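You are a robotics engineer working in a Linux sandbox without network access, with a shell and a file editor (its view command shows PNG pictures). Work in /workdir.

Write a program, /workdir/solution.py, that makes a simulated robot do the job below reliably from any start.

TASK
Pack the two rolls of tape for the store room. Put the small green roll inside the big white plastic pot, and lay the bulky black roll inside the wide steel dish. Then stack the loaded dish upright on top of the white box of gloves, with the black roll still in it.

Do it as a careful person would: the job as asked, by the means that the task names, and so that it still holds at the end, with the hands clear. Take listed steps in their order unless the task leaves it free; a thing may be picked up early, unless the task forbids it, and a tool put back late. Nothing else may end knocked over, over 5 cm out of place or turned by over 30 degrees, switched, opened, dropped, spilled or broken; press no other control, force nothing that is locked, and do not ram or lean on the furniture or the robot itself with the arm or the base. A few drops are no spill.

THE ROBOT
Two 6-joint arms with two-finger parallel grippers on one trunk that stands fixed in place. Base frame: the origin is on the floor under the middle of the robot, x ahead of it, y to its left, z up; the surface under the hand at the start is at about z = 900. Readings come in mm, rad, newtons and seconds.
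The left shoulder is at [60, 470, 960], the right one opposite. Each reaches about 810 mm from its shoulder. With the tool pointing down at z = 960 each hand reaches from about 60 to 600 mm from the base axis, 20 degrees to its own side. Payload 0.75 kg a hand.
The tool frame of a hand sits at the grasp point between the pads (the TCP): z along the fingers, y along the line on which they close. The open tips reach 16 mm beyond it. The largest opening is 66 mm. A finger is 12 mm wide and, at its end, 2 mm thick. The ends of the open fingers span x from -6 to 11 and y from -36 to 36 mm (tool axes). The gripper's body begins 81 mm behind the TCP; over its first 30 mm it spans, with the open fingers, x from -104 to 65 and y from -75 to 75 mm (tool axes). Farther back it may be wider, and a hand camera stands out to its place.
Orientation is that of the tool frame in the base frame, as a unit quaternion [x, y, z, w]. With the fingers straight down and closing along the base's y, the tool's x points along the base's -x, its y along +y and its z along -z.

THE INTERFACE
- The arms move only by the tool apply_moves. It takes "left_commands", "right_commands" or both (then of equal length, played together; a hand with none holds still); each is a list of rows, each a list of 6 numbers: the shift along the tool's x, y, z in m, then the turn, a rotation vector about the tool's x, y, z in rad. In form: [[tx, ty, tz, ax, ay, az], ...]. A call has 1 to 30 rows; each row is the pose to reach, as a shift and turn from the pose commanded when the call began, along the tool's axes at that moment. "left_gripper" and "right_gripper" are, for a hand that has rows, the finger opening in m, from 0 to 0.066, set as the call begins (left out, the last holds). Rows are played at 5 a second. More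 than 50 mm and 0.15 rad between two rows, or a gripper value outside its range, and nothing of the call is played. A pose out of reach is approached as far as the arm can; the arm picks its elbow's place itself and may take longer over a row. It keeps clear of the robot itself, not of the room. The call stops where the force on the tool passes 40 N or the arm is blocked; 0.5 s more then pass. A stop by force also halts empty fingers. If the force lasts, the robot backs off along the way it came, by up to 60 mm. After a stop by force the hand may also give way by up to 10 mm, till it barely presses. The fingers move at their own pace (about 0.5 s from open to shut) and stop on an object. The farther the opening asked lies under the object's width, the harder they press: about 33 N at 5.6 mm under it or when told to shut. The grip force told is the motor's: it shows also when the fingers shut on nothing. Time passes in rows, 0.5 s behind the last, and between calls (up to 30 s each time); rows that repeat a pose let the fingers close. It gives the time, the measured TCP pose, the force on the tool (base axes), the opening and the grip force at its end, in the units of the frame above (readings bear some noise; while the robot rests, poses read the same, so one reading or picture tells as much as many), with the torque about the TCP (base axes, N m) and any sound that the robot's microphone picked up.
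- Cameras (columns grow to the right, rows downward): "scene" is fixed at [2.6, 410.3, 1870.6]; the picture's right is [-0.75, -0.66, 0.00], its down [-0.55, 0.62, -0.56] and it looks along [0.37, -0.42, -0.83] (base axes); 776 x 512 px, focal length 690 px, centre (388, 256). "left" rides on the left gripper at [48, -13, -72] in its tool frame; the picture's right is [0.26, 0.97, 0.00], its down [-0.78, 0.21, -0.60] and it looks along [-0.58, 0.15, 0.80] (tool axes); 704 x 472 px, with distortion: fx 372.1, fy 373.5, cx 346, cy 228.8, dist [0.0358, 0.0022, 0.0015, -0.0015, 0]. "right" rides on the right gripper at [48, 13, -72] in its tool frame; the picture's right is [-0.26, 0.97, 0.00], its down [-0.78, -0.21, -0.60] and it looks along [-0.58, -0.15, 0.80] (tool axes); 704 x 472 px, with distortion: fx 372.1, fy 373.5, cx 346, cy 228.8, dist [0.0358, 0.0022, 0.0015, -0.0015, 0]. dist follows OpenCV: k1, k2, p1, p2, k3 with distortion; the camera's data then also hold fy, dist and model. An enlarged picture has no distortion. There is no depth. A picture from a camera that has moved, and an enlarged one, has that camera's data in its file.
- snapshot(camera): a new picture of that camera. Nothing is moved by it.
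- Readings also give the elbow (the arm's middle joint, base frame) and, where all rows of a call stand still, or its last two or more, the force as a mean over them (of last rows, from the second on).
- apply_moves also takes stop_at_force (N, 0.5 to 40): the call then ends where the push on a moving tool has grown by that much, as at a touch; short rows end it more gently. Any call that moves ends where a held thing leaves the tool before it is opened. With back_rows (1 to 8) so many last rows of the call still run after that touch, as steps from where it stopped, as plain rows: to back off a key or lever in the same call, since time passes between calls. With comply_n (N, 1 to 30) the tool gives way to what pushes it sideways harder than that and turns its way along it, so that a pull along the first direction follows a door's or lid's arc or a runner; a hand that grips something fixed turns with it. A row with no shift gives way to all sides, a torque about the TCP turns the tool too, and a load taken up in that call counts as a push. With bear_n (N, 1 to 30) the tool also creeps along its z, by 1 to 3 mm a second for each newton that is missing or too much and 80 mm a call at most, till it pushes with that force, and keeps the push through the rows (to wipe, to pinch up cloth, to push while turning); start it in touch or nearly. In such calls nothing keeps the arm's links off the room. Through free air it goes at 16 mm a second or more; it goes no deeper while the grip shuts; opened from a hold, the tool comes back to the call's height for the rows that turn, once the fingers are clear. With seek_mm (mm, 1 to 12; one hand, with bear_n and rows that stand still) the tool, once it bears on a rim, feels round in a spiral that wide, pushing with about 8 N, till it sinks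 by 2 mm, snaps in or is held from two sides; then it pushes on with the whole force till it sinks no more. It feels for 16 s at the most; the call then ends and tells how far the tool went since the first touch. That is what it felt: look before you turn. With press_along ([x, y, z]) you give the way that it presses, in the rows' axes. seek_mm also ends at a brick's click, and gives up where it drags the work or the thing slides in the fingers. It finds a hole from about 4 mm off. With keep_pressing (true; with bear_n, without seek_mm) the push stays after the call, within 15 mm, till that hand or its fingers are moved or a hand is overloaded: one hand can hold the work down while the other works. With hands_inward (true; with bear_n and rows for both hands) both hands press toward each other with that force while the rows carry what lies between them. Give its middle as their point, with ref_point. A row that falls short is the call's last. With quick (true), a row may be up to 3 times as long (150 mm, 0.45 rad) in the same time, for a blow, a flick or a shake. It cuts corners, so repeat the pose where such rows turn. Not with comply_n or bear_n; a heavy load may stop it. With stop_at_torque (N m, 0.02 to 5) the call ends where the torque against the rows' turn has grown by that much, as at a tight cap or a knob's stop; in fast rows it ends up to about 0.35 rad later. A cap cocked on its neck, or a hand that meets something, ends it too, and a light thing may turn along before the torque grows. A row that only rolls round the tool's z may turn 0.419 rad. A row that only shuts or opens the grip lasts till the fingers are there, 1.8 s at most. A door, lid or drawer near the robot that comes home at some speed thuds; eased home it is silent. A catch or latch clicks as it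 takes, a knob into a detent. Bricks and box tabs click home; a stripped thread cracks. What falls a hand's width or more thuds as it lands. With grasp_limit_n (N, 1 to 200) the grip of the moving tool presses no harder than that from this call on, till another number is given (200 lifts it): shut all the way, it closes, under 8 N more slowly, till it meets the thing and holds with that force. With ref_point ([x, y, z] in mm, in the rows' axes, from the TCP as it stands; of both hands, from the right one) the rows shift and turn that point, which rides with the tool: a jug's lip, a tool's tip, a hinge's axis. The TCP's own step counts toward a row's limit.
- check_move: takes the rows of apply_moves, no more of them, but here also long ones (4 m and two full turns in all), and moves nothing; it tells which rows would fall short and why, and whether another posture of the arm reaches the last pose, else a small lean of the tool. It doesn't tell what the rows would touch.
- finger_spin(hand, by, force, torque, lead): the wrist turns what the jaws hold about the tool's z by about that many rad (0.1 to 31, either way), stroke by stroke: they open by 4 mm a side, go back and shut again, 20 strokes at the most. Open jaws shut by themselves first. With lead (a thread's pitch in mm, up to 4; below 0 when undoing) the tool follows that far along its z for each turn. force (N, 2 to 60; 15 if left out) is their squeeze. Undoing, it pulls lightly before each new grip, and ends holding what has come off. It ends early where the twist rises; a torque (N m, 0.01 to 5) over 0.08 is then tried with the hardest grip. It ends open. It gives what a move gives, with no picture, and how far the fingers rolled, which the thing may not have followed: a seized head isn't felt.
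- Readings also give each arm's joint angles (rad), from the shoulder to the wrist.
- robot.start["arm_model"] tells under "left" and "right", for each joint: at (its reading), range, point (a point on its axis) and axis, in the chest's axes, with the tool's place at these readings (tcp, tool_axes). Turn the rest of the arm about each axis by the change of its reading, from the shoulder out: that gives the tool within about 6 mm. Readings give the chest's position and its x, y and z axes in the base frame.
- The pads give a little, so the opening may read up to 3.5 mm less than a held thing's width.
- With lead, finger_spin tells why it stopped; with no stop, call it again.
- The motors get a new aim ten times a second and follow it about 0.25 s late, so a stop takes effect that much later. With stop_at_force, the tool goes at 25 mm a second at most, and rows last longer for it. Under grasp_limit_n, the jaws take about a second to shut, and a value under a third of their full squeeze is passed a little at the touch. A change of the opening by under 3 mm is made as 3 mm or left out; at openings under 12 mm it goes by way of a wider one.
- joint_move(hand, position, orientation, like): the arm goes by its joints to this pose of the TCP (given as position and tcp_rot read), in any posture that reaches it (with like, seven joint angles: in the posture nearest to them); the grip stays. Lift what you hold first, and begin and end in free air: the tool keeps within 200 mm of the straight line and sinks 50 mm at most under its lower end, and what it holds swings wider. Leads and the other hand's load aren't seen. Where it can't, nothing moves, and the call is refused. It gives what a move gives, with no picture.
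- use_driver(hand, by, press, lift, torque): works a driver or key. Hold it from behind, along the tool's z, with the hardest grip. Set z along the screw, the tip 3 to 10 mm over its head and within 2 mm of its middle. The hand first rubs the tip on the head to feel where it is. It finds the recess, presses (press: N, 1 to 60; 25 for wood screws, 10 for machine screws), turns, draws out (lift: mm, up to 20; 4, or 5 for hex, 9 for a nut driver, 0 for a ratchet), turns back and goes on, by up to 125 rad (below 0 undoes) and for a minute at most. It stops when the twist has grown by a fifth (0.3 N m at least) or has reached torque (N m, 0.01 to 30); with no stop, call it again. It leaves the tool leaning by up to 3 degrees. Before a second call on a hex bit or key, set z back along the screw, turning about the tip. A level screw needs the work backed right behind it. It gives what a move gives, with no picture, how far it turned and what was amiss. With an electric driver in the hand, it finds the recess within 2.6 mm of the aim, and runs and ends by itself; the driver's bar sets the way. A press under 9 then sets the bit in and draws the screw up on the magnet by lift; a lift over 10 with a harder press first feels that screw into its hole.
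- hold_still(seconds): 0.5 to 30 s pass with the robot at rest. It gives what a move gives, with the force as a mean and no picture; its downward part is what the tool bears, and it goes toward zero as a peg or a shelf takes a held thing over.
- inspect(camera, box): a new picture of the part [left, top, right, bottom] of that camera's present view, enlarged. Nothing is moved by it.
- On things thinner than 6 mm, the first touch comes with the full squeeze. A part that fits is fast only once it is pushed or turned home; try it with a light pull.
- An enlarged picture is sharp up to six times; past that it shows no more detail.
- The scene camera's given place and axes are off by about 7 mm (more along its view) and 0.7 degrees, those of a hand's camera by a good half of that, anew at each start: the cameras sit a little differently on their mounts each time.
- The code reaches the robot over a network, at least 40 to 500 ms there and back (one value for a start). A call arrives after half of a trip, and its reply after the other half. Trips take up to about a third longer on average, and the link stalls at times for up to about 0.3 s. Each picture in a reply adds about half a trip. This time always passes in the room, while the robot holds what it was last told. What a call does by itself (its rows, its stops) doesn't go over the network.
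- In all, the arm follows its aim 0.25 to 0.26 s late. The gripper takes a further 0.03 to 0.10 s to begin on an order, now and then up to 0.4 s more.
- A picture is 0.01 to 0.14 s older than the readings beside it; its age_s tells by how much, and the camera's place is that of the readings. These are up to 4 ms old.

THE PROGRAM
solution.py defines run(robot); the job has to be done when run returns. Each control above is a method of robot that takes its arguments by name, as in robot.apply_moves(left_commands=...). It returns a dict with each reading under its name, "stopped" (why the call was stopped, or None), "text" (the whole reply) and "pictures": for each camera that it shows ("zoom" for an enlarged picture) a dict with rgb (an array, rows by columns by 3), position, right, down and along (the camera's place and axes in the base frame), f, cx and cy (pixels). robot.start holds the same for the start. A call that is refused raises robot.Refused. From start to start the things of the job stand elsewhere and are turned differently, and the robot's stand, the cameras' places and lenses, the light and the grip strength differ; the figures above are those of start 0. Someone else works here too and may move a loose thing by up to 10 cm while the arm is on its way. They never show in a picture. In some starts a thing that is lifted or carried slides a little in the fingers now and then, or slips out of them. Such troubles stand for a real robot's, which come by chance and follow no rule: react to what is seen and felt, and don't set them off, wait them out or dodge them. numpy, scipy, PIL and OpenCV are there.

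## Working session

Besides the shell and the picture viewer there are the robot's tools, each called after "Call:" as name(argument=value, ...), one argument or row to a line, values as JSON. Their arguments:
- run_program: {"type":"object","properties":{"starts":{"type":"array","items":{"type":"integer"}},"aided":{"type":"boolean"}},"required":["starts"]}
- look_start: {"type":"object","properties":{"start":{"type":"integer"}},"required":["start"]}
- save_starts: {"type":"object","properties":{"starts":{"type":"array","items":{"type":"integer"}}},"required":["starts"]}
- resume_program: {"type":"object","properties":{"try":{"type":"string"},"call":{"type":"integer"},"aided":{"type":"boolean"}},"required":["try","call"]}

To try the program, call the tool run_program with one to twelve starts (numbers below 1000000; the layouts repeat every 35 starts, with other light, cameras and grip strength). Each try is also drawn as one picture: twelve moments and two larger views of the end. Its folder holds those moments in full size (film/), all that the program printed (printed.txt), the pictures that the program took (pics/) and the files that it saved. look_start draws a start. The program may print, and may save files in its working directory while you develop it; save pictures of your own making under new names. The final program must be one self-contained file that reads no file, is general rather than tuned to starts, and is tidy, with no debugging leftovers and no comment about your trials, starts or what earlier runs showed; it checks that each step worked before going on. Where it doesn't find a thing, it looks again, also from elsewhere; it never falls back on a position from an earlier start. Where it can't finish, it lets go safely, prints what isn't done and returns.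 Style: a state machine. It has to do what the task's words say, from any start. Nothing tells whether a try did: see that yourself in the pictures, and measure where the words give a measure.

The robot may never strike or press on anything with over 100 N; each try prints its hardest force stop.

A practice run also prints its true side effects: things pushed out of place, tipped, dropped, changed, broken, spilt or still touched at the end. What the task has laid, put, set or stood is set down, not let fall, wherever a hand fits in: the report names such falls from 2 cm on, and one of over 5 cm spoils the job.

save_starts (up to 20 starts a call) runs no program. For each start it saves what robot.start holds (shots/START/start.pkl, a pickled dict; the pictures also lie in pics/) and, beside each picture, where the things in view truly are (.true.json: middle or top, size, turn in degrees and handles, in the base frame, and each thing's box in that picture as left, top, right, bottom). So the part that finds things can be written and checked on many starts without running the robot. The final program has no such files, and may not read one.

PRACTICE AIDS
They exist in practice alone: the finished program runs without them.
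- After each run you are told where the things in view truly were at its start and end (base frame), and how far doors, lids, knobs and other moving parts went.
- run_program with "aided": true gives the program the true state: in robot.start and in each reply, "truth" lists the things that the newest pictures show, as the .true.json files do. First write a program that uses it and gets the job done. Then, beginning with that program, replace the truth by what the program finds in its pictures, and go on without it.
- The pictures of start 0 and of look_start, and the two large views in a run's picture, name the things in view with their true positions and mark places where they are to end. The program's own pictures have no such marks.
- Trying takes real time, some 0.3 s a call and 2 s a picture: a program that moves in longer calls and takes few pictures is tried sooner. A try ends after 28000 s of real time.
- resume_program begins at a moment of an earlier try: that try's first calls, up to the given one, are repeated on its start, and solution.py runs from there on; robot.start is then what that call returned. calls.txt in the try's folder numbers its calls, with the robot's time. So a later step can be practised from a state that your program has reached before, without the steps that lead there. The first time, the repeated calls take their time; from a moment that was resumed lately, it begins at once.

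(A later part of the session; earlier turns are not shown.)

```bash
cd /workdir && cat src/f_job.py; cat dev/inj_lose.py dev/build.sh dev/inj_drop.py
```

```text
# ----------------------------------------------------------------------------- state machine

class State(Enum):
    SURVEY = auto()
    SEARCH = auto()
    PREVIEW = auto()
    PICK = auto()
    CARRY = auto()
    AIM = auto()
    SET_DOWN = auto()
    CHECK = auto()
    RECOVER = auto()
    PUT_BACK = auto()
    ABANDON = auto()
    FINISH = auto()
    END = auto()


LOOKOUTS = [(220, 330), (220, 150), (330, 150), (330, 330), (440, 330), (440, 150)]
TRIES_FOR_AN_ERRAND = 8


class Job:
    """Works through the errands in their order.  Each state's method returns the next state."""

    def __init__(self, robot):
        self.link = Link(robot)
        self.arms = [Arm(self.link, name) for name in ("left", "right")]
        self.bench = Bench(self.link, self.arms)
        self.errands = [GreenIntoPot(), BlackIntoDish(), DishOntoBox()]
        self.pot_aside = PotAside()
        self.done = set()
        self.setbacks = {errand: 0 for errand in (*self.errands, self.pot_aside)}
        self.errand, self.arm = self.errands[0], self.arms[0]
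        self.stance = self.load = self.origin = self.doubted = None

    def run(self):
        state = State.SURVEY
        while state is not State.END:
            try:
                state = getattr(self, state.name.lower())()
            except Trouble as trouble:
                print(f"While {self.errand.words}: {trouble}.")
                self.setbacks[self.errand] += 1
                if self.setbacks[self.errand] < TRIES_FOR_AN_ERRAND + 4:
                    state = State.RECOVER
                else:
                    state = State.END if state in (State.ABANDON, State.FINISH) else State.ABANDON
        missing = [errand.words for errand in self.errands if errand not in self.done]
        print("Not done: " + "; ".join(missing) + "." if missing else "All done.")

    @property
    def planner(self):
        return Planner(self.bench, self.arm)

    # The states.

    def survey(self):
        """Clear the scene camera's view, see where everything is, and take up the first errand left."""
        _, black, dish = self.errands
        if not self.bench.first_seen:
            self.bench.refresh(self.loose_things())
        self.park()
        self.bench.refresh(self.loose_things())
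        self.bench.map_clutter()
        if not self.bench.dish_loaded:
            self.done -= {black, dish}
        left = [e for e in self.errands if e not in self.done and self.setbacks[e] < TRIES_FOR_AN_ERRAND]
        if not left or (left[0] is dish and black not in self.done):
            return State.END
        self.errand = left[0]
        if not {self.errand.thing, self.errand.target} <= set(self.bench.places):
            return State.SEARCH
        self.arm = min(self.arms, key=lambda arm: Planner(self.bench, arm).picking(self.errand)[0])
        return State.CHECK if self.errand.seems_done(self.bench) else State.PREVIEW

    def search(self):
        """Look with the hands for what the scene camera has not found."""
        errand, places = self.errand, self.bench.places
        self.setbacks[errand] += 1
        arms = sorted(self.arms, key=lambda arm: apart(arm.shoulder, places[errand.target].foot)
                      if errand.target in places else 0)
        self.arm = arms[0]
        if errand.target is POT and POT in places and self.see_green_in_pot():
            self.done.add(errand)
            return State.SURVEY
        for self.arm in arms:
            for x, y in LOOKOUTS:
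                self.arm.travel(self.arm.within_reach(Pose(np.array([x, y * self.arm.side, CRUISE_Z + 110]), DOWN)))
                self.discover([shape for shape in (errand.thing, errand.target) if shape not in places])
                if {errand.thing, errand.target} <= set(places):
                    return State.SURVEY
            self.park()
        self.setbacks[errand] += 1
        raise Trouble("a thing is nowhere to be seen")

    def preview(self):
        """Measure a landmark with the empty hand, and bring the scene camera into line with that hand."""
        errand = self.errand
        _, picking, leaving = self.planner.picking(errand)
        for shape, stance in ((errand.thing, picking), (errand.target, leaving)):
            if shape is errand.landmark or (shape is errand.target and not self.scene_vouches_for(shape)):
                self.bench.pair(shape, self.look_at(shape, errand.grip.rotation(stance)))
        return State.CHECK if errand.seems_done(self.bench) else State.PICK

    def pick(self):
        """Look from afar and from close by, pinch the thing's wall, and lift it a little."""
        arm, errand, grip = self.arm, self.errand, self.errand.grip
        _, self.stance, _ = self.planner.picking(errand)
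        place = self.look_at(errand.thing, grip.rotation(self.stance))
        self.bench.refresh([shape for shape in self.loose_things() if shape not in errand.carried])
        self.require(errand.target)
        cost, self.stance, _ = self.planner.picking(errand)
        if cost > CRAMPED and self.can_make_room():
            self.errand = self.pot_aside
            return State.PICK
        if cost > IMPOSSIBLE:
            raise Trouble(f"the {errand.thing.name} is out of reach")
        self.bench.failed_grasps.append(grip.pose(place, self.stance))
        arm.travel(grip.pose(place, self.stance, grip.depth + 30))
        place = self.measure(errand.thing, 14)
        if place is None:
            raise Trouble(f"the {errand.thing.name} is no longer under the hand")

        entry = grip.pose(place, self.stance, grip.depth + 14)
        arm.move(entry, step=6.0, gap=grip.entry_gap)
        arm.settle(entry)
        place = place.moved(self.last_look(errand.carried[-1]))
        *way_in, pinch = (grip.pose(place, self.stance, off) for off in (grip.depth + 3, grip.depth - 6, 7, 0))
        if not arm.feel_way([*way_in, pinch], grip.back(self.stance)):
            arm.settle(pinch)
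        elif arm.pose.position[2] > pinch.position[2] + 8:
            raise Trouble(f"a finger has met the top of the {errand.thing.name}")
        arm.set_gap(0.0)
        if not grip.holds(arm.gap):
            raise Trouble(f"the fingers have not closed on the wall of the {errand.thing.name}")

        self.origin, self.bench.failed_grasps = place, []
        self.stance = replace(self.stance, held=pinch.place_in_tool(place))
        errand.picked_at(self.bench, place)
        self.load = np.vstack([pinch.to_tool(self.bench.places[s].to_base(s.hull)) for s in errand.carried])
        self.bench.forget(*errand.carried)
        for _ in range(3):
            if arm.pose.position[2] < pinch.position[2] + 18:
                arm.move(pinch.moved(38 * UP), step=6.0)
        self.require_hold()
        return State.PUT_BACK if errand is self.pot_aside else State.CARRY

    def carry(self):
        """Bring the load to the target, so far aside that the hand's camera can see past it."""
        errand = self.errand
        self.see_hold()
        self.watch_with_load(self.loose_things())
        cost, self.stance = self.planner.placing(errand, self.stance, self.load)
        if cost > IMPOSSIBLE:
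            raise Trouble(f"the {errand.target.name} is out of reach")
        self.step_aside(0.33)
        return State.AIM

    def aim(self):
        """Make sure that the target has stayed in its place, and line the load up with it.

        If neither camera sees it, the load is put back for a clear look, but only once for the same place.
        """
        errand, places = self.errand, self.bench.places
        before = places[errand.target]
        self.see_hold()
        seen = self.see_target()
        if not seen:
            self.step_aside(0.6)
            seen = self.see_target()
        if not seen and not (self.doubted and apart(self.doubted.foot, before.foot) < 20):
            self.doubted = before
            raise Trouble(f"the {errand.target.name} is not seen under the hand")
        if apart(before.foot, places[errand.target].foot) > 20:
            self.setbacks[errand] += 1
            return State.CARRY if self.setbacks[errand] < TRIES_FOR_AN_ERRAND else State.RECOVER
        hover = errand.pose(self.arm, places[errand.target], self.stance, errand.hover)
        self.convey(hover)
        self.arm.settle(hover)
        return State.SET_DOWN

    def set_down(self):
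        """Lower the load till it is borne, let go, and draw the fingers out."""
        arm, errand, target = self.arm, self.errand, self.bench.places[self.errand.target]
        over, final = (errand.pose(arm, target, self.stance, height) for height in (errand.hover, 0))
        descent = [errand.pose(arm, target, self.stance, height) for height in errand.descent]
        touched = arm.feel_way(descent, UP, errand.weight)
        self.require_hold()
        left = arm.pose.position[2] - final.position[2]
        if not (errand.arrived(touched, left) or (touched and self.see_roll_seated())):
            arm.move(over, step=8.0, lean=errand.may_lean)
            arm.settle(over)
            raise Trouble(f"the {errand.thing.name} has not come to rest at the height expected")
        self.let_go(errand.way_out(arm, target, self.stance))
        errand.delivered(self.bench)
        return State.CHECK

    def check(self):
        """See with the hand's camera that the thing lies where it belongs."""
        errand = self.errand
        if self.see_green_in_pot() if errand.target is POT else self.see_dish_in_order() or self.see_dish_in_order():
            self.done.add(errand)
            self.bench.packed = self.errands[1] in self.done
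            return State.FINISH if len(self.done) == len(self.errands) else State.SURVEY
        if errand.seems_done(self.bench):
            self.setbacks[errand] += 1
            return State.PICK if self.setbacks[errand] < TRIES_FOR_AN_ERRAND else State.SURVEY
        raise Trouble(f"the {errand.thing.name} is not where it belongs")

    def recover(self):
        """After a trouble, set down what the hand still holds, or free the empty hand, and begin anew."""
        arm, grip = self.arm, self.errand.grip
        self.link.call("hold_still", seconds=1.5)
        if self.load is not None and grip.holds(arm.gap):
            return State.PUT_BACK
        if self.load is not None and self.errand.thing is DISH:
            self.errand.left_at(self.bench, self.bench.below(arm.pose.to_base(self.stance.held.foot)))
        self.load = None
        if self.stance and arm.pose.position[2] < CRUISE_Z - 20:
            arm.set_gap(max(arm.gap + 6, grip.release_gap))
            arm.move(arm.pose.moved(40 * grip.back(self.stance)), step=8.0, lean=True)
        return State.SURVEY

    def put_back(self):
        """Return the load to a free spot at or near the place where it was picked."""
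        arm, errand, grip = self.arm, self.errand, self.errand.grip
        spot, self.stance = self.planner.free_spot(errand, self.origin, self.stance, self.load)
        self.convey(grip.pose(spot.moved(45 * UP), self.stance))
        arm.feel_way([grip.pose(spot.moved(h * UP), self.stance) for h in range(30, -19, -4)], UP, errand.weight)
        self.let_go([arm.pose.moved(grip.back(self.stance) * (grip.depth + 30))])
        errand.left_at(self.bench, spot)
        return State.SURVEY

    def abandon(self):
        """Out of tries, lower what the hand holds till it is borne, and let go."""
        if self.load is not None:
            here = self.arm.pose
            drop = here.to_base(self.load)[:, 2].min() - BENCH_Z
            with suppress(Trouble):
                self.arm.feel_way([here.moved(-h * UP) for h in np.arange(5, drop + 15, 5)], UP, self.errand.weight)
            self.let_go([self.arm.pose.moved(50 * UP)])
        return State.FINISH

    def finish(self):
        self.park()
        return State.END

    # Moving.

    def park(self):
        for arm in self.arms:
            pose = Planner(self.bench, arm).parking()
            if np.linalg.norm(arm.pose.position - pose.position) > 30:
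                arm.travel(pose)

    def convey(self, goal):
        waypoints = self.planner.route(self.errand, goal, self.load)
        self.arm.move(*waypoints, step=self.errand.speed, turn_step=5.0, lean=self.errand.may_lean)
        self.require_hold()

    def step_aside(self, share):
        """Take the load to where the hand's camera sees a share of the target."""
        self.convey(self.planner.glance(self.errand, self.stance, self.load, self.view_past_load(), share))

    def let_go(self, way_out):
        self.arm.set_gap(max(self.errand.grip.release_gap, self.arm.gap + 6))
        self.load = None
        self.arm.move(*way_out, step=8.0)

    # Checking.

    def require(self, *shapes):
        for shape in shapes:
            if shape not in self.bench.places:
                raise Trouble(f"the {shape.name} is no longer where it was")

    def require_hold(self):
        if not self.errand.grip.holds(self.arm.gap):
            raise Trouble(f"the {self.errand.thing.name} has slipped from the fingers")

    def can_make_room(self):
        aside = self.pot_aside
        return self.errand is not aside and self.setbacks[aside] < 3 and aside.may_free(self.bench, self.errand.thing)

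    # Looking.

    def loose_things(self):
        """What the scene camera can be expected to see."""
        hidden = list(self.errand.carried) if self.load is not None else []
        hidden += [GREEN] if self.errands[0] in self.done else []
        return [shape for shape in (BLACK, DISH, BOX, POT, GREEN) if shape not in hidden]

    def scene_vouches_for(self, shape):
        return self.bench.paired and shape in self.bench.refresh([shape])

    def look_at(self, shape, like):
        """Measure a thing from above; where that fails, from another side and over a wider span."""
        self.require(shape)
        place = None
        for pose, span in zip(self.planner.viewpoints(shape, like), (50, 110, 110)):
            self.arm.travel(pose)
            place = self.measure(shape, span) or place
            if place and self.arm.camera.measured:
                break
        if place is None:
            self.bench.doubt(shape)
            raise Trouble(f"the {self.arm.name} hand does not see the {shape.name} where it was")
        if not len(self.bench.glass):
            self.bench.map_glass(self.arm.view())
        return place

    def measure(self, shape, span):
        """Fit a thing in a picture of the empty hand, and level the arm by it; gives None if it is not there.

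        A loaded dish is found by way of its roll.
        """
        arm, places = self.arm, self.bench.places
        view = arm.view()
        first = BLACK if shape is DISH and self.bench.dish_loaded else shape
        fits = {first: self.spot(view, first, places[first], span)}
        if fits[first] is None:
            return None
        if first is not shape:
            fits[DISH] = self.dish_round(view, fits[BLACK], span)
            if fits[DISH] is None:
                return None
        clear = fits[first].quality > 0.65 and fits[first].seen > 0.4
        if clear and fits[first].tilt < (4.5 if arm.levelled and first is not shape else 9.0):
            turn = arm.level_by(fits[first].up)
            fits = {s: fit.swung(turn, arm.pose.position) for s, fit in fits.items()}
        places.update(fits)
        return places[shape]

    def last_look(self, shape):
        """From just over a thing, how far it lies from its noted place."""
        place, view = self.bench.places[shape], self.arm.view()
        view = view.without(self.bench.in_front_of(shape, place, view.origin), 2)
        fit = refine(view, BLACK_FACE if shape is BLACK else shape, place, 5.0, 0.7)
        if fit.seen > 0.15 and (fit.outline < 0.4 or apart(fit.foot, place.foot) > 7):
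            raise Trouble(f"the {shape.name} has moved under the hand")
        return (fit.at(shape.height) - place.at(shape.height)) * (fit.outline > 0.85 and fit.seen > 0.3)

    def spot(self, view, shape, near, span):
        """A good fit of a thing near a place, or None.  The plain dish is the easiest to mistake."""
        view = view.without(self.bench.in_front_of(shape, near, view.origin), 2)
        place = self.arm.find(view, self.bench.looks_of(shape), near, span)
        least = 0.64 if shape is DISH else 0.5
        return place if place and place.quality > least and place.seen * place.quality > 0.13 else None

    def dish_round(self, view, roll, span):
        """The dish in which a roll has just been seen."""
        places, view = self.bench.places, view.without([roll.to_base(BLACK.hull)], 2)
        offset = (places[DISH].foot - places[BLACK].foot) * (1, 1, 0) if span < 20 else np.zeros(3)
        near = replace(roll, foot=roll.at(-DISH.floor) + offset)
        fit = locate(view, DISH, near, 4 if span < 20 else 8, 1.0, 0.5)
        if fit and fit.quality > 0.6 and fit.seen > 0.15:
            return fit
        return near if span < 20 else self.spot(view, DISH, replace(near, up=UP), 30)

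    def best_on_bench(self, view, shape, candidates):
        """The best clear fit of a thing near one of some candidates, upright on the bench and in reach, or None."""
        fits = filter(None, (self.spot(view, shape, candidate, 30) for candidate in candidates))
        fits = [fit.swung(turn_onto(fit.up, UP), self.arm.pose.position) for fit in fits if fit.tilt < 9]
        fits = [fit for fit in fits if fit.quality > 0.63 and fit.foot[0] < 700 and abs(fit.foot[2] - BENCH_Z) < 22]
        return max(fits, key=lambda fit: fit.quality, default=None)

    def discover(self, shapes):
        """Look for things in the hand's present view, and make sure of each find from close above it."""
        view, places = self.arm.view(), self.bench.places
        hints = {shape: self.best_on_bench(view, shape, survey(view, shape)) for shape in shapes}
        for shape in filter(hints.get, shapes):
            places[shape] = hints[shape]
            for pose in self.planner.viewpoints(shape, DOWN)[:1]:
                self.arm.travel(pose)
                fit = self.best_on_bench(self.arm.view(), shape, [hints[shape]])
                if fit and fit.seen > 0.6:
                    places[shape] = fit
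                    self.bench.found_by_hand.add(shape)
            if shape not in self.bench.found_by_hand:
                self.bench.forget(shape)

    def see_hold(self):
        """The black roll may turn or slide in the fingers, so see how it sits there now."""
        if self.errand.thing is not BLACK:
            return
        pose, view = self.arm.pose, self.arm.view()
        before, hinge = pose.place_in_base(self.stance.held), pose.rotation.apply([0.0, 1.0, 0.0])
        guesses = [before.swung(Rot.from_rotvec(turn * hinge, degrees=True), pose.position).moved(-sag * before.up)
                   for turn in (0, -8, 8, -16, 16, -24, 24) for sag in (0, 7)]
        fit = max((refine(view, BLACK_FACE, guess, 8.0, 10.0) for guess in guesses), key=lambda fit: fit.outline)
        changed = angle_between(fit.up, before.up) > 4 or np.linalg.norm(fit.foot - before.foot) > 4
        if changed and fit.outline > 0.85:
            self.stance = replace(self.stance, held=pose.place_in_tool(fit))
            self.load = pose.to_tool(fit.to_base(BLACK.hull))

    def view_past_load(self):
        pieces = [self.arm.pose.to_base(self.load)]
        if self.errand.thing is BLACK:
            pieces = map(self.arm.pose.place_in_base(self.stance.held).to_base, BLACK.sectors)
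        view = self.arm.view().without(pieces, 4)
        view.credit_for_hidden = 0.9
        return view

    def see_target(self):
        """Tells whether the loaded hand, or else the scene camera, sees the target.

        The pot shows well enough past the load to improve the aim.
        """
        shape, places = self.errand.target, self.bench.places
        aim = places[shape]
        fit = locate(self.view_past_load(), shape, aim, 28, 4.0, 1.0, aim.turn + np.array(shape.turn_play))
        off = apart(fit.foot, aim.foot) if fit and fit.seen > 0.1 else np.inf
        if off < self.errand.leeway and fit.quality > (0.38 if off < 15 else 0.53):
            if shape is POT:
                places[shape] = aim.moved((fit.at(POT.height) - aim.foot) * (1, 1, 0))
            return True
        return shape in self.watch_with_load([shape])

    def see_green_in_pot(self):
        pot = self.bench.places[POT]
        floor = pot.to_base(np.vstack([ring(radius, POT.floor + GREEN.height) for radius in range(10, 50, 5)]))
        for pose in self.planner.viewpoints(POT, self.arm.pose.rotation)[:3]:
            self.arm.travel(pose)
            view = self.arm.view()
            pixels = view.project(floor)
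            if ((view.sample(view.tones["green"], pixels) > 0.12) & view.sees(pixels)).mean() > 0.06:
                return True
        return False

    def see_dish_in_order(self):
        self.look_at(DISH, self.arm.pose.rotation)
        return self.errand.is_done(self.bench)

    def see_roll_seated(self):
        """Tells whether the hand sees the black roll flat and at its final height, though the load has slid."""
        errand = self.errand
        if BLACK not in errand.carried:
            return False
        height = self.bench.places[errand.target].foot[2] + errand.rest + DISH.floor * (errand.thing is DISH)
        middle = self.arm.pose.to_base(self.load).mean(axis=0)
        fit = locate(self.arm.view(), BLACK_FACE, Place(np.append(middle[:2], height), UP), 16, 8.0, 4.0)
        return bool(fit and fit.quality > 0.55 and fit.seen > 0.15 and fit.tilt < 7 and fit.foot[2] < height + 10)

    def watch_with_load(self, shapes):
        """Refresh the places with the scene camera; gives the things seen."""
        target, places = self.errand.target, self.bench.places
        before = places[target]
        seen = self.bench.refresh(shapes, [self.arm.pose.to_base(self.load)])
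        self.require(target)
        if places[target] is not before and places[target].seen < 0.6:
            raise Trouble(f"the {target.name} has been moved and is half hidden")
        return seen


def run(robot):
    Job(robot).run()

# after the dish has been set on the box, lose track of everything once
_inj={}
_ochk=Job.check
def _chk(self):
    if self.errand.target is BOX and not _inj:
        _inj[1]=1; print('   INJECT lose'); self.bench.forget(DISH,BLACK); raise Trouble('injected loss')
    return _ochk(self)
Job.check=_chk
#!/bin/bash
cd /workdir; cat src/[a-f]_*.py > solution.py; [ "$1" = clean ] || cat dev/trace.py >> solution.py; python -c "import ast;ast.parse(open('solution.py').read())"; wc -l solution.py

_dropped=set()
_oconv=Job.convey
def _conv(self,goal):
    e=self.errand
    if e not in _dropped and e.thing in (GREEN,BLACK):
        _dropped.add(e)
        w=self.planner.route(e,goal,self.load)
        poses=[self.arm.pose]
        for t in w: poses+=self.arm.line(poses[-1],t,e.speed,5.0,e.may_lean)
        self.arm.play(poses[1:5]+poses[4:5])
        print('   INJECT drop at',self.arm.pose.position)
        self.arm.set_gap(self.arm.gap+9); self.arm.set_gap(0.0)
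        raise Trouble('injected drop')
    _oconv(self,goal)
Job.convey=_conv
_oc=Job.check
def _chk(self):
    r=_oc(self); return State.FINISH if r is State.SURVEY and self.errand.thing is BLACK else r
Job.check=_chk
```

```bash
cd /workdir && dev/build.sh && cat dev/inj_lose.py >> solution.py && cat dev/trace.py && cat src/c_arm.py
```

```text
2117 solution.py


# ---- development tracing
import sys as _sys
np.set_printoptions(suppress=True,precision=1,linewidth=200)
_NAMES={'beaker':'beaker','green roll':'insulating tape','pot':'waste water pot','black roll':'duct tape','dish':'steel parts dish','box of gloves':'box of nitrile gloves'}
_S={'n':0,'truth':{}}
def _fmt(p): return 'None' if not p else '%s tilt%.1f q%.2f o%.2f s%.2f'%(p.foot,p.tilt,p.quality,p.outline,p.seen)
def _wrap(cls,name,before=None,after=None):
    f=getattr(cls,name)
    def g(self,*a,**k):
        if before: before(self,*a,**k)
        r=f(self,*a,**k)
        if after: after(self,r,*a,**k)
        return r
    setattr(cls,name,g)
def _call(self,r,control,**k):
    _S['n']+=1
    for t in r.get('truth',[]) or []: _S['truth'][t['name']]=t
    for h in ('left','right'):
        if h+'_commands' in k:
            e=np.degrees(r[h+'_joint angles'][3]); f=np.linalg.norm(r[h+'_ft_force']); _S.setdefault(h,[]).append((e,f))
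            if e<45 or f>32: print('   [%d] elbow %.0f F %.0f'%(_S['n'],e,f))
    if r.get('stopped'): print('   STOP',r['stopped'])
    for l in r['text'].splitlines():
        if 'sound' in l.lower() or 'thud' in l.lower(): print('   SOUND',l[:150])
_wrap(Link,'call',after=_call)
def _tr(shape):
    t=_S['truth'].get(_NAMES[shape.name])
    return '' if not t else ' TRUE %s z%s t%s'%(t['centre'][:2],t['foot_top_z'][0],t['tilt'])
for _st in State:
    if _st is not State.END:
        _wrap(Job,_st.name.lower(),before=lambda s,_st=_st:print('[%d] t%.0f %s %s %s'%(_S['n'],s.link.readings['t'],_st.name,s.errand.thing.name,s.arm.name),replace(s.stance,held=None) if _st.name in('CARRY','SET_DOWN') else ''))
Stance.__repr__=lambda s:'Stance(azimuth=%d, side=%d, pitch=%d)'%(s.azimuth,s.side,s.pitch)
_wrap(Arm,'find',after=lambda s,r,v,sh,near,span:print('   [%d] hand'%_S['n'],sh.name,_fmt(r),'near',near.foot,_tr(sh)))
_wrap(Bench,'_note',before=lambda s,sh,f:print('   scene',sh.name,_fmt(f),_tr(sh)) if (sh not in s.in_scene or apart(f.foot,s.in_scene[sh].foot)>6) else None)
_wrap(Bench,'_search',after=lambda s,r,robot,sh,known:print('   [%d] search'%_S['n'],sh.name,'none') if r is None else None)
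_wrap(Bench,'map_glass',after=lambda s,r,v:print('   glass',s.glass,_S['truth'].get('beaker',{}).get('centre')))
_wrap(Planner,'picking',after=lambda s,r,e:print('   plan %.0f'%r[0],r[1]) if _sys._getframe(2).f_code.co_name=='pick' else None)
_wrap(Bench,'pair',after=lambda s,r,sh,p:print('   shift',s.shift))
_ofit=Bench._fit
def _fit(self,view,robot,shape,near,span):
    r=_ofit(self,view,robot,shape,near,span)
    if view is not self.scene and (not r or r.quality<.72): print('   [%d] zoom'%_S['n'],shape.name,_fmt(r))
    return r
Bench._fit=_fit
_oloc=locate
def locate(view,shape,near,span,*a):
    r=_oloc(view,shape,near,span,*a)
    if 0:
        import pickle; pickle.dump(dict(rgb=view.rgb.astype(np.uint8),usable=view.usable.astype(bool),origin=view.origin,axes=view.axes,focal=view.focal,centre=view.centre,dist=view.dist,white=view.white,name=shape.name,foot=near.foot,turn=near.turn),open('confirm%d.pkl'%_S['n'],'wb'))
    if shape is not BEAKER and a[:2] in ((4.0,1.0),(1.0,0.5),(8.0,4.0)): print('   [%d] confirm'%_S['n'],shape.name,_fmt(r),'aim',near.foot,span,_tr(shape))
    return r
_ofeel=Arm.feel_way
def _feel(self,poses,back,limit=0.0):
    log=[];mv=self.move;last=[0]
    def m(p,**k):
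        last[0]=p;mv(p,**k);log.append('%.0f:%.1f/%.0f'%(p.position[2],(self.pose.position-p.position)@back,self._read('ft_force')@back))
        if limit>4 and 'truth' in self.link.robot.start:
            self.link.call('snapshot',camera='scene'); t=_S['truth'][_NAMES['dish']]; log[-1]+='(%d,t%d)'%(t['centre'][2]-21,t['tilt'])
    self.move=m
    try: r=_ofeel(self,poses,back,limit)
    finally: del self.move
    print('   feel',r,' '.join(log),'xy',(self.pose.position-last[0].position)[:2]);return r
Arm.feel_way=_feel
_wrap(Arm,'set_gap',after=lambda s,r,g:print('   gap %.1f grip %.0f'%(s.gap,s._read('grip_force')),s.pose.position))
def _hold(self):
    if 'truth' in self.link.robot.start: self.link.call('snapshot',camera='scene')
    print('   hold gap %.1f'%self.arm.gap,self.arm.pose.position,_tr(self.errand.thing),_tr(self.errand.target))
_wrap(Job,'require_hold',before=_hold)
_oref=refine
def refine(view,shape,start,h,t,*a,**k):
    r=_oref(view,shape,start,h,t,*a,**k)
    if (h,t)==(8.0,10.0): _S.setdefault('hf',[]).append(r)
    if _sys._getframe(1).f_code.co_name=='last_look': print('   [%d] last'%_S['n'],shape.name,_fmt(r),'d',r.foot-start.foot)
    return r
_wrap(Planner,'glance',after=lambda s,r,e,st,l,v,sh:print('   glance',r.position-e.pose(s.arm,s.bench.places[e.target],st,e.hover).position))
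_osh=Job.see_hold
def _sh(self):
    b=self.arm.pose.place_in_base(self.stance.held); o=self.stance.held; _S['hf']=[]; _osh(self)
    if _S['hf']:
        f=max(_S['hf'],key=lambda f:f.outline)
        print('   [%d] held'%_S['n'],_fmt(f),'turn %.1f'%angle_between(f.up,b.up),'d',f.foot-b.foot,'USED' if o is not self.stance.held else '',_tr(BLACK))
Job.see_hold=_sh
_wrap(Job,'set_down',before=lambda s:print('   tip %.1f %.1f'%tuple(s.errand._tip(s.arm,s.bench.places[DISH],s.stance,h) for h in (66,0))) if s.errand.thing is BLACK else None)
_orun=run
def run(robot):
    import io,contextlib
    buf=io.StringIO()
    try:
        with contextlib.redirect_stdout(buf): _orun(robot)
    finally:
        for h in ('left','right'):
            if h in _S:
                a=np.array(_S[h]); buf.write('  %s: min elbow %.0f maxF %.0f F*sin p90 %.1f max %.1f\n'%(h,a[:,0].min(),a[:,1].max(),*np.percentile(a[:,1]*np.sin(np.radians(a[:,0]/2)),[90,100])))
        open('trace.txt','w').write(buf.getvalue())
        print('\n'.join(l for l in buf.getvalue().splitlines() if l[:1] not in ' ['))


# -------------------------------------------------------------------------------------- arms

DOWN = Rot.from_quat([0.0, 1.0, 0.0, 0.0])
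CRUISE_Z = BENCH_Z + 190
FRICTION = 6.0
ROWS_IN_A_CALL = 24
TIP = np.array([3.4, 0.0, 16.0])
RAIL = np.array([(x, y, -73) for x in (-20, 20) for y in (-75, -38, 0, 38, 75)], float)
CAMERA_BLOCK = np.array([(x, y, -71) for x in (42, 63) for y in (-28, 28)], float)
HOUSING = np.array([(x, y, z) for x in (-104, -62) for y in (-24, 24) for z in (-94, -135)], float)
BODY = np.vstack([RAIL, CAMERA_BLOCK, HOUSING, ring(50, -130)[::3], ring(50, -200)[::3]])


def hand_points(gap):
    """Points on the outside of the hand, in the tool frame."""
    levels = [(3, 3, 16), (8, 13, -8), (15, 23, -30), (22, 28, -50)]
    return np.vstack([BODY, [finger_point(side, gap, s * x, y, z)
                             for x, y, z in levels for side in (-1, 1) for s in (-1, 1)]])


def rod(a, b, radius):
    ball = radius * unit(np.array([p for p in product((-1.0, 0.0, 1.0), repeat=3) if any(p)]))
    return np.vstack([a + ball, b + ball])


@dataclass(frozen=True)
class Pose:
    position: np.ndarray
    rotation: Rot

    def moved(self, shift):
        return Pose(self.position + shift, self.rotation)

    def raised_to(self, height):
        return self.moved(UP * max(height - self.position[2], 0))

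    def turn_to(self, other):
        return np.degrees((other.rotation * self.rotation.inv()).magnitude())

    def steps_to(self, other, count):
        turn = (other.rotation * self.rotation.inv()).as_rotvec()
        return [Pose(self.position + t * (other.position - self.position), Rot.from_rotvec(t * turn) * self.rotation)
                for t in np.linspace(0, 1, count + 1)[1:]]

    def to_base(self, points):
        return self.rotation.apply(points) + self.position

    def to_tool(self, points):
        return self.rotation.inv().apply(points - self.position)

    def place_in_tool(self, place):
        return Place(self.to_tool(place.foot), self.rotation.inv().apply(place.up))

    def place_in_base(self, place):
        return Place(self.to_base(place.foot), self.rotation.apply(place.up))


class Link:
    """The robot's controls together with its newest readings."""

    def __init__(self, robot):
        self.robot = robot
        self.readings = robot.start

    def call(self, control, **arguments):
        try:
            reply = getattr(self.robot, control)(**arguments)
        except self.robot.Refused as refusal:
            raise Trouble(f"{control} was refused: {refusal}") from refusal
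        if "left_position" in reply:
            self.readings = reply
        return reply


class Arm:
    """One arm.  Its poses are the readings, corrected by the skew that its camera has measured."""

    def __init__(self, link, name):
        self.link, self.name = link, name
        self.side = 1 if name == "left" else -1
        start = link.robot.start
        model = start["arm_model"][name]
        shoulder, elbow, wrist = (np.array(model["point"][k]) for k in (1, 3, 5))
        self.shoulder = shoulder + start["chest position"]
        self.upper, self.fore = np.linalg.norm(elbow - shoulder), np.linalg.norm(wrist - elbow)
        self.hand = np.linalg.norm(model["tcp"] - wrist)
        self.camera = HandCamera(self.side)
        self.camera.calibrate(start["pictures"][name])
        self.skew, self.levelled = Rot.identity(), False
        self.aim = self._read_rotation()

    def _read(self, what):
        return np.array(self.link.readings[f"{self.name}_{what}"], float)

    def _read_rotation(self):
        return Rot.from_quat(self._read("tcp_rot"))

    @property
    def pose(self):
        return Pose(self._read("position"), self.skew * self._read_rotation())

    @property
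    def gap(self):
        return float(self._read("finger_gap"))

    def view(self):
        picture = self.link.call("snapshot", camera=self.name)["pictures"][self.name]
        return self.camera.view(picture, self.pose.position, self.pose.rotation, self.gap)

    def find(self, view, shape, near, span):
        """The best fit of a thing in a view of the hand's camera, whose tilt and height are not quite known."""
        here, fits = self.pose.position, []
        tilts = [Rot.from_rotvec((3 if self.levelled else 4.5) * s, degrees=True) for s in SPOKES[::12]]

        def merit(fit):
            upright = fit.swung(turn_onto(fit.up, UP), here)
            return fit.quality - 0.01 * np.clip(abs(upright.foot[2] - near.foot[2]) - 3, 0, 15)

        for rise, tilt in product((0, -8, 8), [Rot.identity(), *tilts]):
            guess = near.moved(rise * UP).swung(tilt, here)
            fit = locate(view, shape, guess, span, 12.0, 5.0, near.turn + np.array(shape.turn_play))
            if fit:
                fits += [fit, refine(view, shape, refine(view, shape, fit, 12.0, 5.0, reach=10.0), 12.0, 5.0)]
                if max(map(merit, fits)) > 0.85:
                    break
        return max(fits, key=merit, default=None)

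    def level_by(self, up):
        """Correct the skew by a direction just seen that is known to be upward; gives the correction."""
        turn = turn_onto(up, UP)
        self.skew, self.levelled = turn * self.skew, True
        return turn

    def posture(self, pose):
        """Shoulder-to-wrist distance, bend of the wrist, roll of the hand, elbow and wrist for a pose."""
        _, across, axis = (self.skew.as_matrix().T @ pose.rotation.as_matrix()).T
        wrist = pose.position - self.hand * axis
        distance = np.linalg.norm(wrist - self.shoulder)
        line = (wrist - self.shoulder) / distance
        run = min((distance ** 2 + self.upper ** 2 - self.fore ** 2) / (2 * distance), self.upper)
        elbow = self.shoulder + run * line + np.sqrt(self.upper ** 2 - run ** 2) * unit(UP - line[2] * line)
        hinge = unit(np.cross(wrist - elbow, axis))
        roll = np.degrees(np.arctan2(np.cross(hinge, across) @ axis, hinge @ across))
        return distance, angle_between(wrist - elbow, axis), roll, elbow, wrist

    def roll(self, pose):
        return self.posture(pose)[2]

    def solids(self, pose):
        """Convex pieces that cover the arm in a pose."""
        *_, elbow, wrist = self.posture(pose)
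        return [rod(self.shoulder, elbow, 50), rod(elbow, wrist, 55), rod(wrist, pose.to_base(-110 * UP), 50),
                pose.to_base(np.vstack([HOUSING, RAIL - 25 * UP, RAIL])),
                pose.to_base(np.vstack([CAMERA_BLOCK, CAMERA_BLOCK - 35 * UP])),
                pose.to_base(np.vstack(finger_solids(self.gap)))]

    def slack(self, pose, most_roll=168.0):
        """How far a pose lies inside the arm's limits: 25 is ample, and below 0 it is outside.

        The elbow has to stay well bent, since friction reads as a great force along a stretched arm.
        """
        distance, bend, roll, _, _ = self.posture(pose)
        return min(0.35 * (self.upper + self.fore - 10 - distance), distance - 170,
                   3 * (123 - bend), 3 * (bend - 15), 3 * (most_roll - abs(roll)))

    def leaned(self, rotation, towards, degrees):
        """A rotation of the hand, with the fingers tipped away from the shoulder and towards a point."""
        return Rot.from_rotvec(unit(np.cross(towards - self.shoulder, UP)) * degrees, degrees=True) * rotation

    def within_reach(self, pose):
        """The pose, with the hand leaning as far as it takes to reach it."""
        best, most = pose, -np.inf
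        for lean in range(0, 61, 3):
            trial = Pose(pose.position, self.leaned(pose.rotation, pose.position, lean))
            slack = self.slack(trial, most_roll=np.inf)
            if slack > most:
                best, most = trial, slack
            if most > 20:
                break
        return best

    def between(self, a, b, count, lean):
        """Poses from a to b on a straight line, with the hand rolling the way that its joint allows.

        A hand that may lean keeps the direction of its lean as it rolls.  Any other turns about the
        vertical, so that its load stays level.
        """
        tips, turns = [], []
        for pose in (a, b):
            tip = turn_onto(-UP, pose.rotation.apply(UP))
            turn = bearing((tip.inv() * pose.rotation).apply([-1.0, 0, 0]))
            natural = bearing(pose.position - self.shoulder) - self.roll(pose)
            turns.append(natural + (turn - natural + 180) % 360 - 180)
            tips.append((tip if lean else yaw(-turn) * tip * yaw(turn)).as_rotvec())
        poses = []
        for t in np.linspace(0, 1, count + 1)[1:]:
            tip, turn = Rot.from_rotvec((1 - t) * tips[0] + t * tips[1]), yaw((1 - t) * turns[0] + t * turns[1])
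            poses.append(Pose((1 - t) * a.position + t * b.position, (tip * turn if lean else turn * tip) * DOWN))
        return poses

    def line(self, a, b, step, turn_step, lean):
        """Poses from a to b, no more than a step and a turn apart."""
        turn = sum(p.turn_to(q) for p, q in pairwise([a] + self.between(a, b, 4, lean)))
        count = 1 + int(max(np.linalg.norm(b.position - a.position) / step, turn / turn_step))
        poses = self.between(a, b, count, lean)
        if lean:
            poses = [self.within_reach(p) for p in poses[:-1]] + [b]
        return [pose for p, q in pairwise([a] + poses) for pose in p.steps_to(q, 1 + int(p.turn_to(q) / turn_step))]

    def play(self, poses, gap=None):
        """Send poses as rows, each as a change from the pose now read, which makes up for the soft joints."""
        here = self.pose
        for first in range(0, len(poses), ROWS_IN_A_CALL):
            chunk = poses[first:first + ROWS_IN_A_CALL]
            turns = [self.skew.inv() * p.rotation * here.rotation.inv() * self.skew for p in chunk]
            rows = [[*(self.aim.inv().apply(p.position - here.position) / 1000),
                     *self.aim.inv().apply(turn.as_rotvec())] for p, turn in zip(chunk, turns)]
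            arguments = {f"{self.name}_commands": [[float(v) for v in row] for row in rows]}
            if gap is not None:
                arguments[f"{self.name}_gripper"] = min(gap, OPEN) / 1000
            stopped = self.link.call("apply_moves", **arguments)["stopped"]
            self.aim, here = turns[-1] * self.aim, chunk[-1]
            if stopped or (self.aim * self._read_rotation().inv()).magnitude() > np.radians(5):
                self.aim = self._read_rotation()
            if stopped:
                raise Trouble(f"the {self.name} arm was stopped: {stopped}")

    def move(self, *targets, step=30.0, turn_step=7.0, gap=None, lean=False):
        poses = [self.pose]
        for target in targets:
            poses += self.line(poses[-1], target, step, turn_step, lean)
        self.play(poses[1:] + poses[-1:], gap)

    def travel(self, goal):
        """Take the empty hand to a pose, above all that stands on the bench and round the shoulder, and open it."""
        if self.pose.position[2] < CRUISE_Z - 20:
            self.move(self.within_reach(self.pose.raised_to(CRUISE_Z)), step=18.0, lean=True)
        waypoints = [self.within_reach(goal.raised_to(CRUISE_Z))]
        swings = [bearing(pose.position - self.shoulder) for pose in (self.pose, goal)]
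        if np.ptp(swings) > 80:
            middle = self.between(self.pose, waypoints[0], 2, lean=True)[0]
            wide = self.shoulder + 280 * heading(np.mean(swings))
            waypoints.insert(0, middle.moved((wide - middle.position) * (1, 1, 0)))
        self.move(*waypoints, step=35.0, gap=OPEN, lean=True)
        if goal.position[2] < CRUISE_Z:
            self.move(goal, step=15.0, lean=True)

    def settle(self, target):
        for _ in range(4):
            if np.linalg.norm(self.pose.position - target.position) < 1.5:
                break
            self.move(target, step=4.0, turn_step=2.0)

    def feel_way(self, poses, back, weight=0.0):
        """Go through poses that lead against the direction back; tells whether a touch has ended that.

        Friction shows as force too and may stall the hand for a moment.  So a touch is a push far
        beyond the usual one, or a lesser push that holds the hand back twice over.
        """
        pushes = [FRICTION - weight]
        for pose in poses:
            usual = max(np.median(pushes), pushes[0])
            for _ in range(2):
                self.move(pose, step=5.0, turn_step=2.0)
                push, lag = self._read("ft_force") @ back, (self.pose.position - pose.position) @ back
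                if push > usual + 10:
                    return True
                if push < usual + 3 or lag < 1.5:
                    break
            else:
                return True
            pushes.append(push)
        return False

    def set_gap(self, gap):
        self.play([self.pose] * 6, gap)
```

Call:
run_program(
  starts=[20011,20015],
  aided=true,
)

```text
start 20011: the program ran to its end; ended at 978 s after 259 calls; force stops 0; side effects: none; picture: runs/049_start20011/film.png
truly, at the start (base frame, mm): insulating tape middle [399.0, 147.0, 909.0], turned 138.0 degrees; waste water pot middle [385.0, 20.0, 965.0], turned 4.0 degrees; duct tape middle [379.0, -448.0, 924.0], turned 53.0 degrees; parts dish top [313.0, -179.0, 914.0], turned 133.0 degrees; steel parts dish middle [313.0, -179.0, 921.0], turned 133.0 degrees; box of nitrile gloves middle [552.0, -18.0, 933.0], turned -75.0 degrees; spare jar middle [430.0, 650.0, 939.0], turned -90.0 degrees; weighing dish middle [530.0, 415.0, 912.0], turned -90.0 degrees; salt pot middle [570.0, 310.0, 930.0], turned -90.0 degrees; stirring spoon middle [590.0, 560.0, 907.0], turned -83.0 degrees; ink pad middle [350.0, 800.0, 908.0], turned -90.0 degrees; beaker middle [550.0, 200.0, 947.0], turned -90.0 degrees; memory card middle [530.0, -380.0, 902.0], turned -78.0 degrees
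truly, at the end (base frame, mm): waste water pot middle [382.0, 20.0, 965.0], turned 1.0 degrees; duct tape middle [553.0, -33.0, 1004.0], turned 97.0 degrees; steel parts dish middle [552.0, -33.0, 987.0], turned 134.0 degrees; box of nitrile gloves middle [552.0, -18.0, 933.0], turned -75.0 degrees; spare jar middle [430.0, 650.0, 939.0], turned -90.0 degrees; absolute filter middle [545.0, -560.0, 950.0], turned -86.0 degrees; clogged filter middle [570.0, -470.0, 950.0], turned -77.0 degrees; weighing dish middle [530.0, 415.0, 912.0], turned -90.0 degrees; memory card middle [530.0, -380.0, 902.0], turned -78.0 degrees; coarse filter middle [565.0, -655.0, 950.0], turned -99.0 degrees; salt pot middle [570.0, 310.0, 930.0], turned -90.0 degrees; stirring spoon middle [590.0, 560.0, 907.0], turned -83.0 degrees; memory card middle [620.0, -365.0, 902.0], turned -107.0 degrees; ink pad middle [350.0, 800.0, 908.0], turned -90.0 degrees; beaker middle [550.0, 200.0, 947.0], turned -90.0 degrees; top drawer middle [477.0, -350.0, 777.0], slid to 0.0 (shut 0.0, open 475.0)
truly, parts that move: top drawer slides from 0 (shut) to 475 (open) mm: 0 at the start, 0 to 0 on the way, 0 at the end; cleaner spray trigger turns from 0 (shut) to 20 (open) degrees: -0 at the start, -0 to -0 on the way, -0 at the end; generator switch turns from -12 (shut) to 12 (open) degrees: -12 at the start, -12 to -12 on the way, -12 at the end; fan speed dial turns from -120 (shut) to 120 (open) degrees: -120 at the start, -120 to -120 on the way, -120 at the end; second drawer slides from 0 (shut) to 475 (open) mm: 0 at the start, 0 to 0 on the way, 0 at the end; fan switch turns from -12 (shut) to 12 (open) degrees: -12 at the start, -12 to -12 on the way, -12 at the end; generator head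 turns from 0 (shut) to 100 (open) degrees: -0 at the start, -0 to -0 on the way, -0 at the end; lab balance tare button slides from 0 (shut) to 2 (open) mm: -0 at the start, -0 to -0 on the way, -0 at the end
While stacking the loaded dish on the box of gloves: injected loss.
While stacking the loaded dish on the box of gloves: a thing is nowhere to be seen.
While stacking the loaded dish on the box of gloves: a thing is nowhere to be seen.
While stacking the loaded dish on the box of gloves: a thing is nowhere to be seen.
Not done: stacking the loaded dish on the box of gloves.

start 20015: the program ran to its end; ended at 308 s after 222 calls; force stops 0; side effects: none; picture: runs/049_start20015/film.png
truly, at the start (base frame, mm): insulating tape middle [388.0, 360.0, 909.0], turned 19.0 degrees; waste water pot middle [348.0, 199.0, 965.0], turned -126.0 degrees; duct tape middle [384.0, -182.0, 924.0], turned 131.0 degrees; parts dish top [390.0, 20.0, 914.0], turned -90.0 degrees; steel parts dish middle [390.0, 20.0, 921.0], turned -90.0 degrees; box of nitrile gloves middle [540.0, 120.0, 933.0], turned -90.0 degrees; coarse filter middle [565.0, -405.0, 950.0], turned -99.0 degrees; absolute filter middle [545.0, -310.0, 950.0], turned -86.0 degrees; clogged filter middle [570.0, -220.0, 950.0], turned -77.0 degrees
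truly, at the end (base frame, mm): insulating tape middle [337.0, 190.0, 913.0], turned -10.0 degrees; waste water pot middle [348.0, 199.0, 965.0], turned -126.0 degrees; duct tape middle [542.0, 122.0, 1004.0], turned 116.0 degrees; parts dish top [539.0, 118.0, 980.0], turned -126.0 degrees; steel parts dish middle [539.0, 118.0, 987.0], turned -126.0 degrees; box of nitrile gloves middle [541.0, 120.0, 933.0], turned -90.0 degrees; coarse filter middle [565.0, -405.0, 950.0], turned -99.0 degrees; absolute filter middle [545.0, -310.0, 950.0], turned -86.0 degrees; clogged filter middle [570.0, -220.0, 950.0], turned -77.0 degrees
truly, parts that move: generator switch turns from -12 (shut) to 12 (open) degrees: -12 at the start, -12 to -12 on the way, -12 at the end; generator head turns from 0 (shut) to 100 (open) degrees: -0 at the start, -0 to -0 on the way, -0 at the end; top drawer slides from 0 (shut) to 475 (open) mm: 0 at the start, 0 to 0 on the way, 0 at the end; fan switch turns from -12 (shut) to 12 (open) degrees: -12 at the start, -12 to -12 on the way, -12 at the end; fan speed dial turns from -120 (shut) to 120 (open) degrees: -120 at the start, -120 to -120 on the way, -120 at the end; second drawer slides from 0 (shut) to 475 (open) mm: 0 at the start, 0 to 0 on the way, 0 at the end; cleaner spray trigger turns from 0 (shut) to 20 (open) degrees: -0 at the start, -0 to -0 on the way, -0 at the end
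While stacking the loaded dish on the box of gloves: injected loss.
All done.
```

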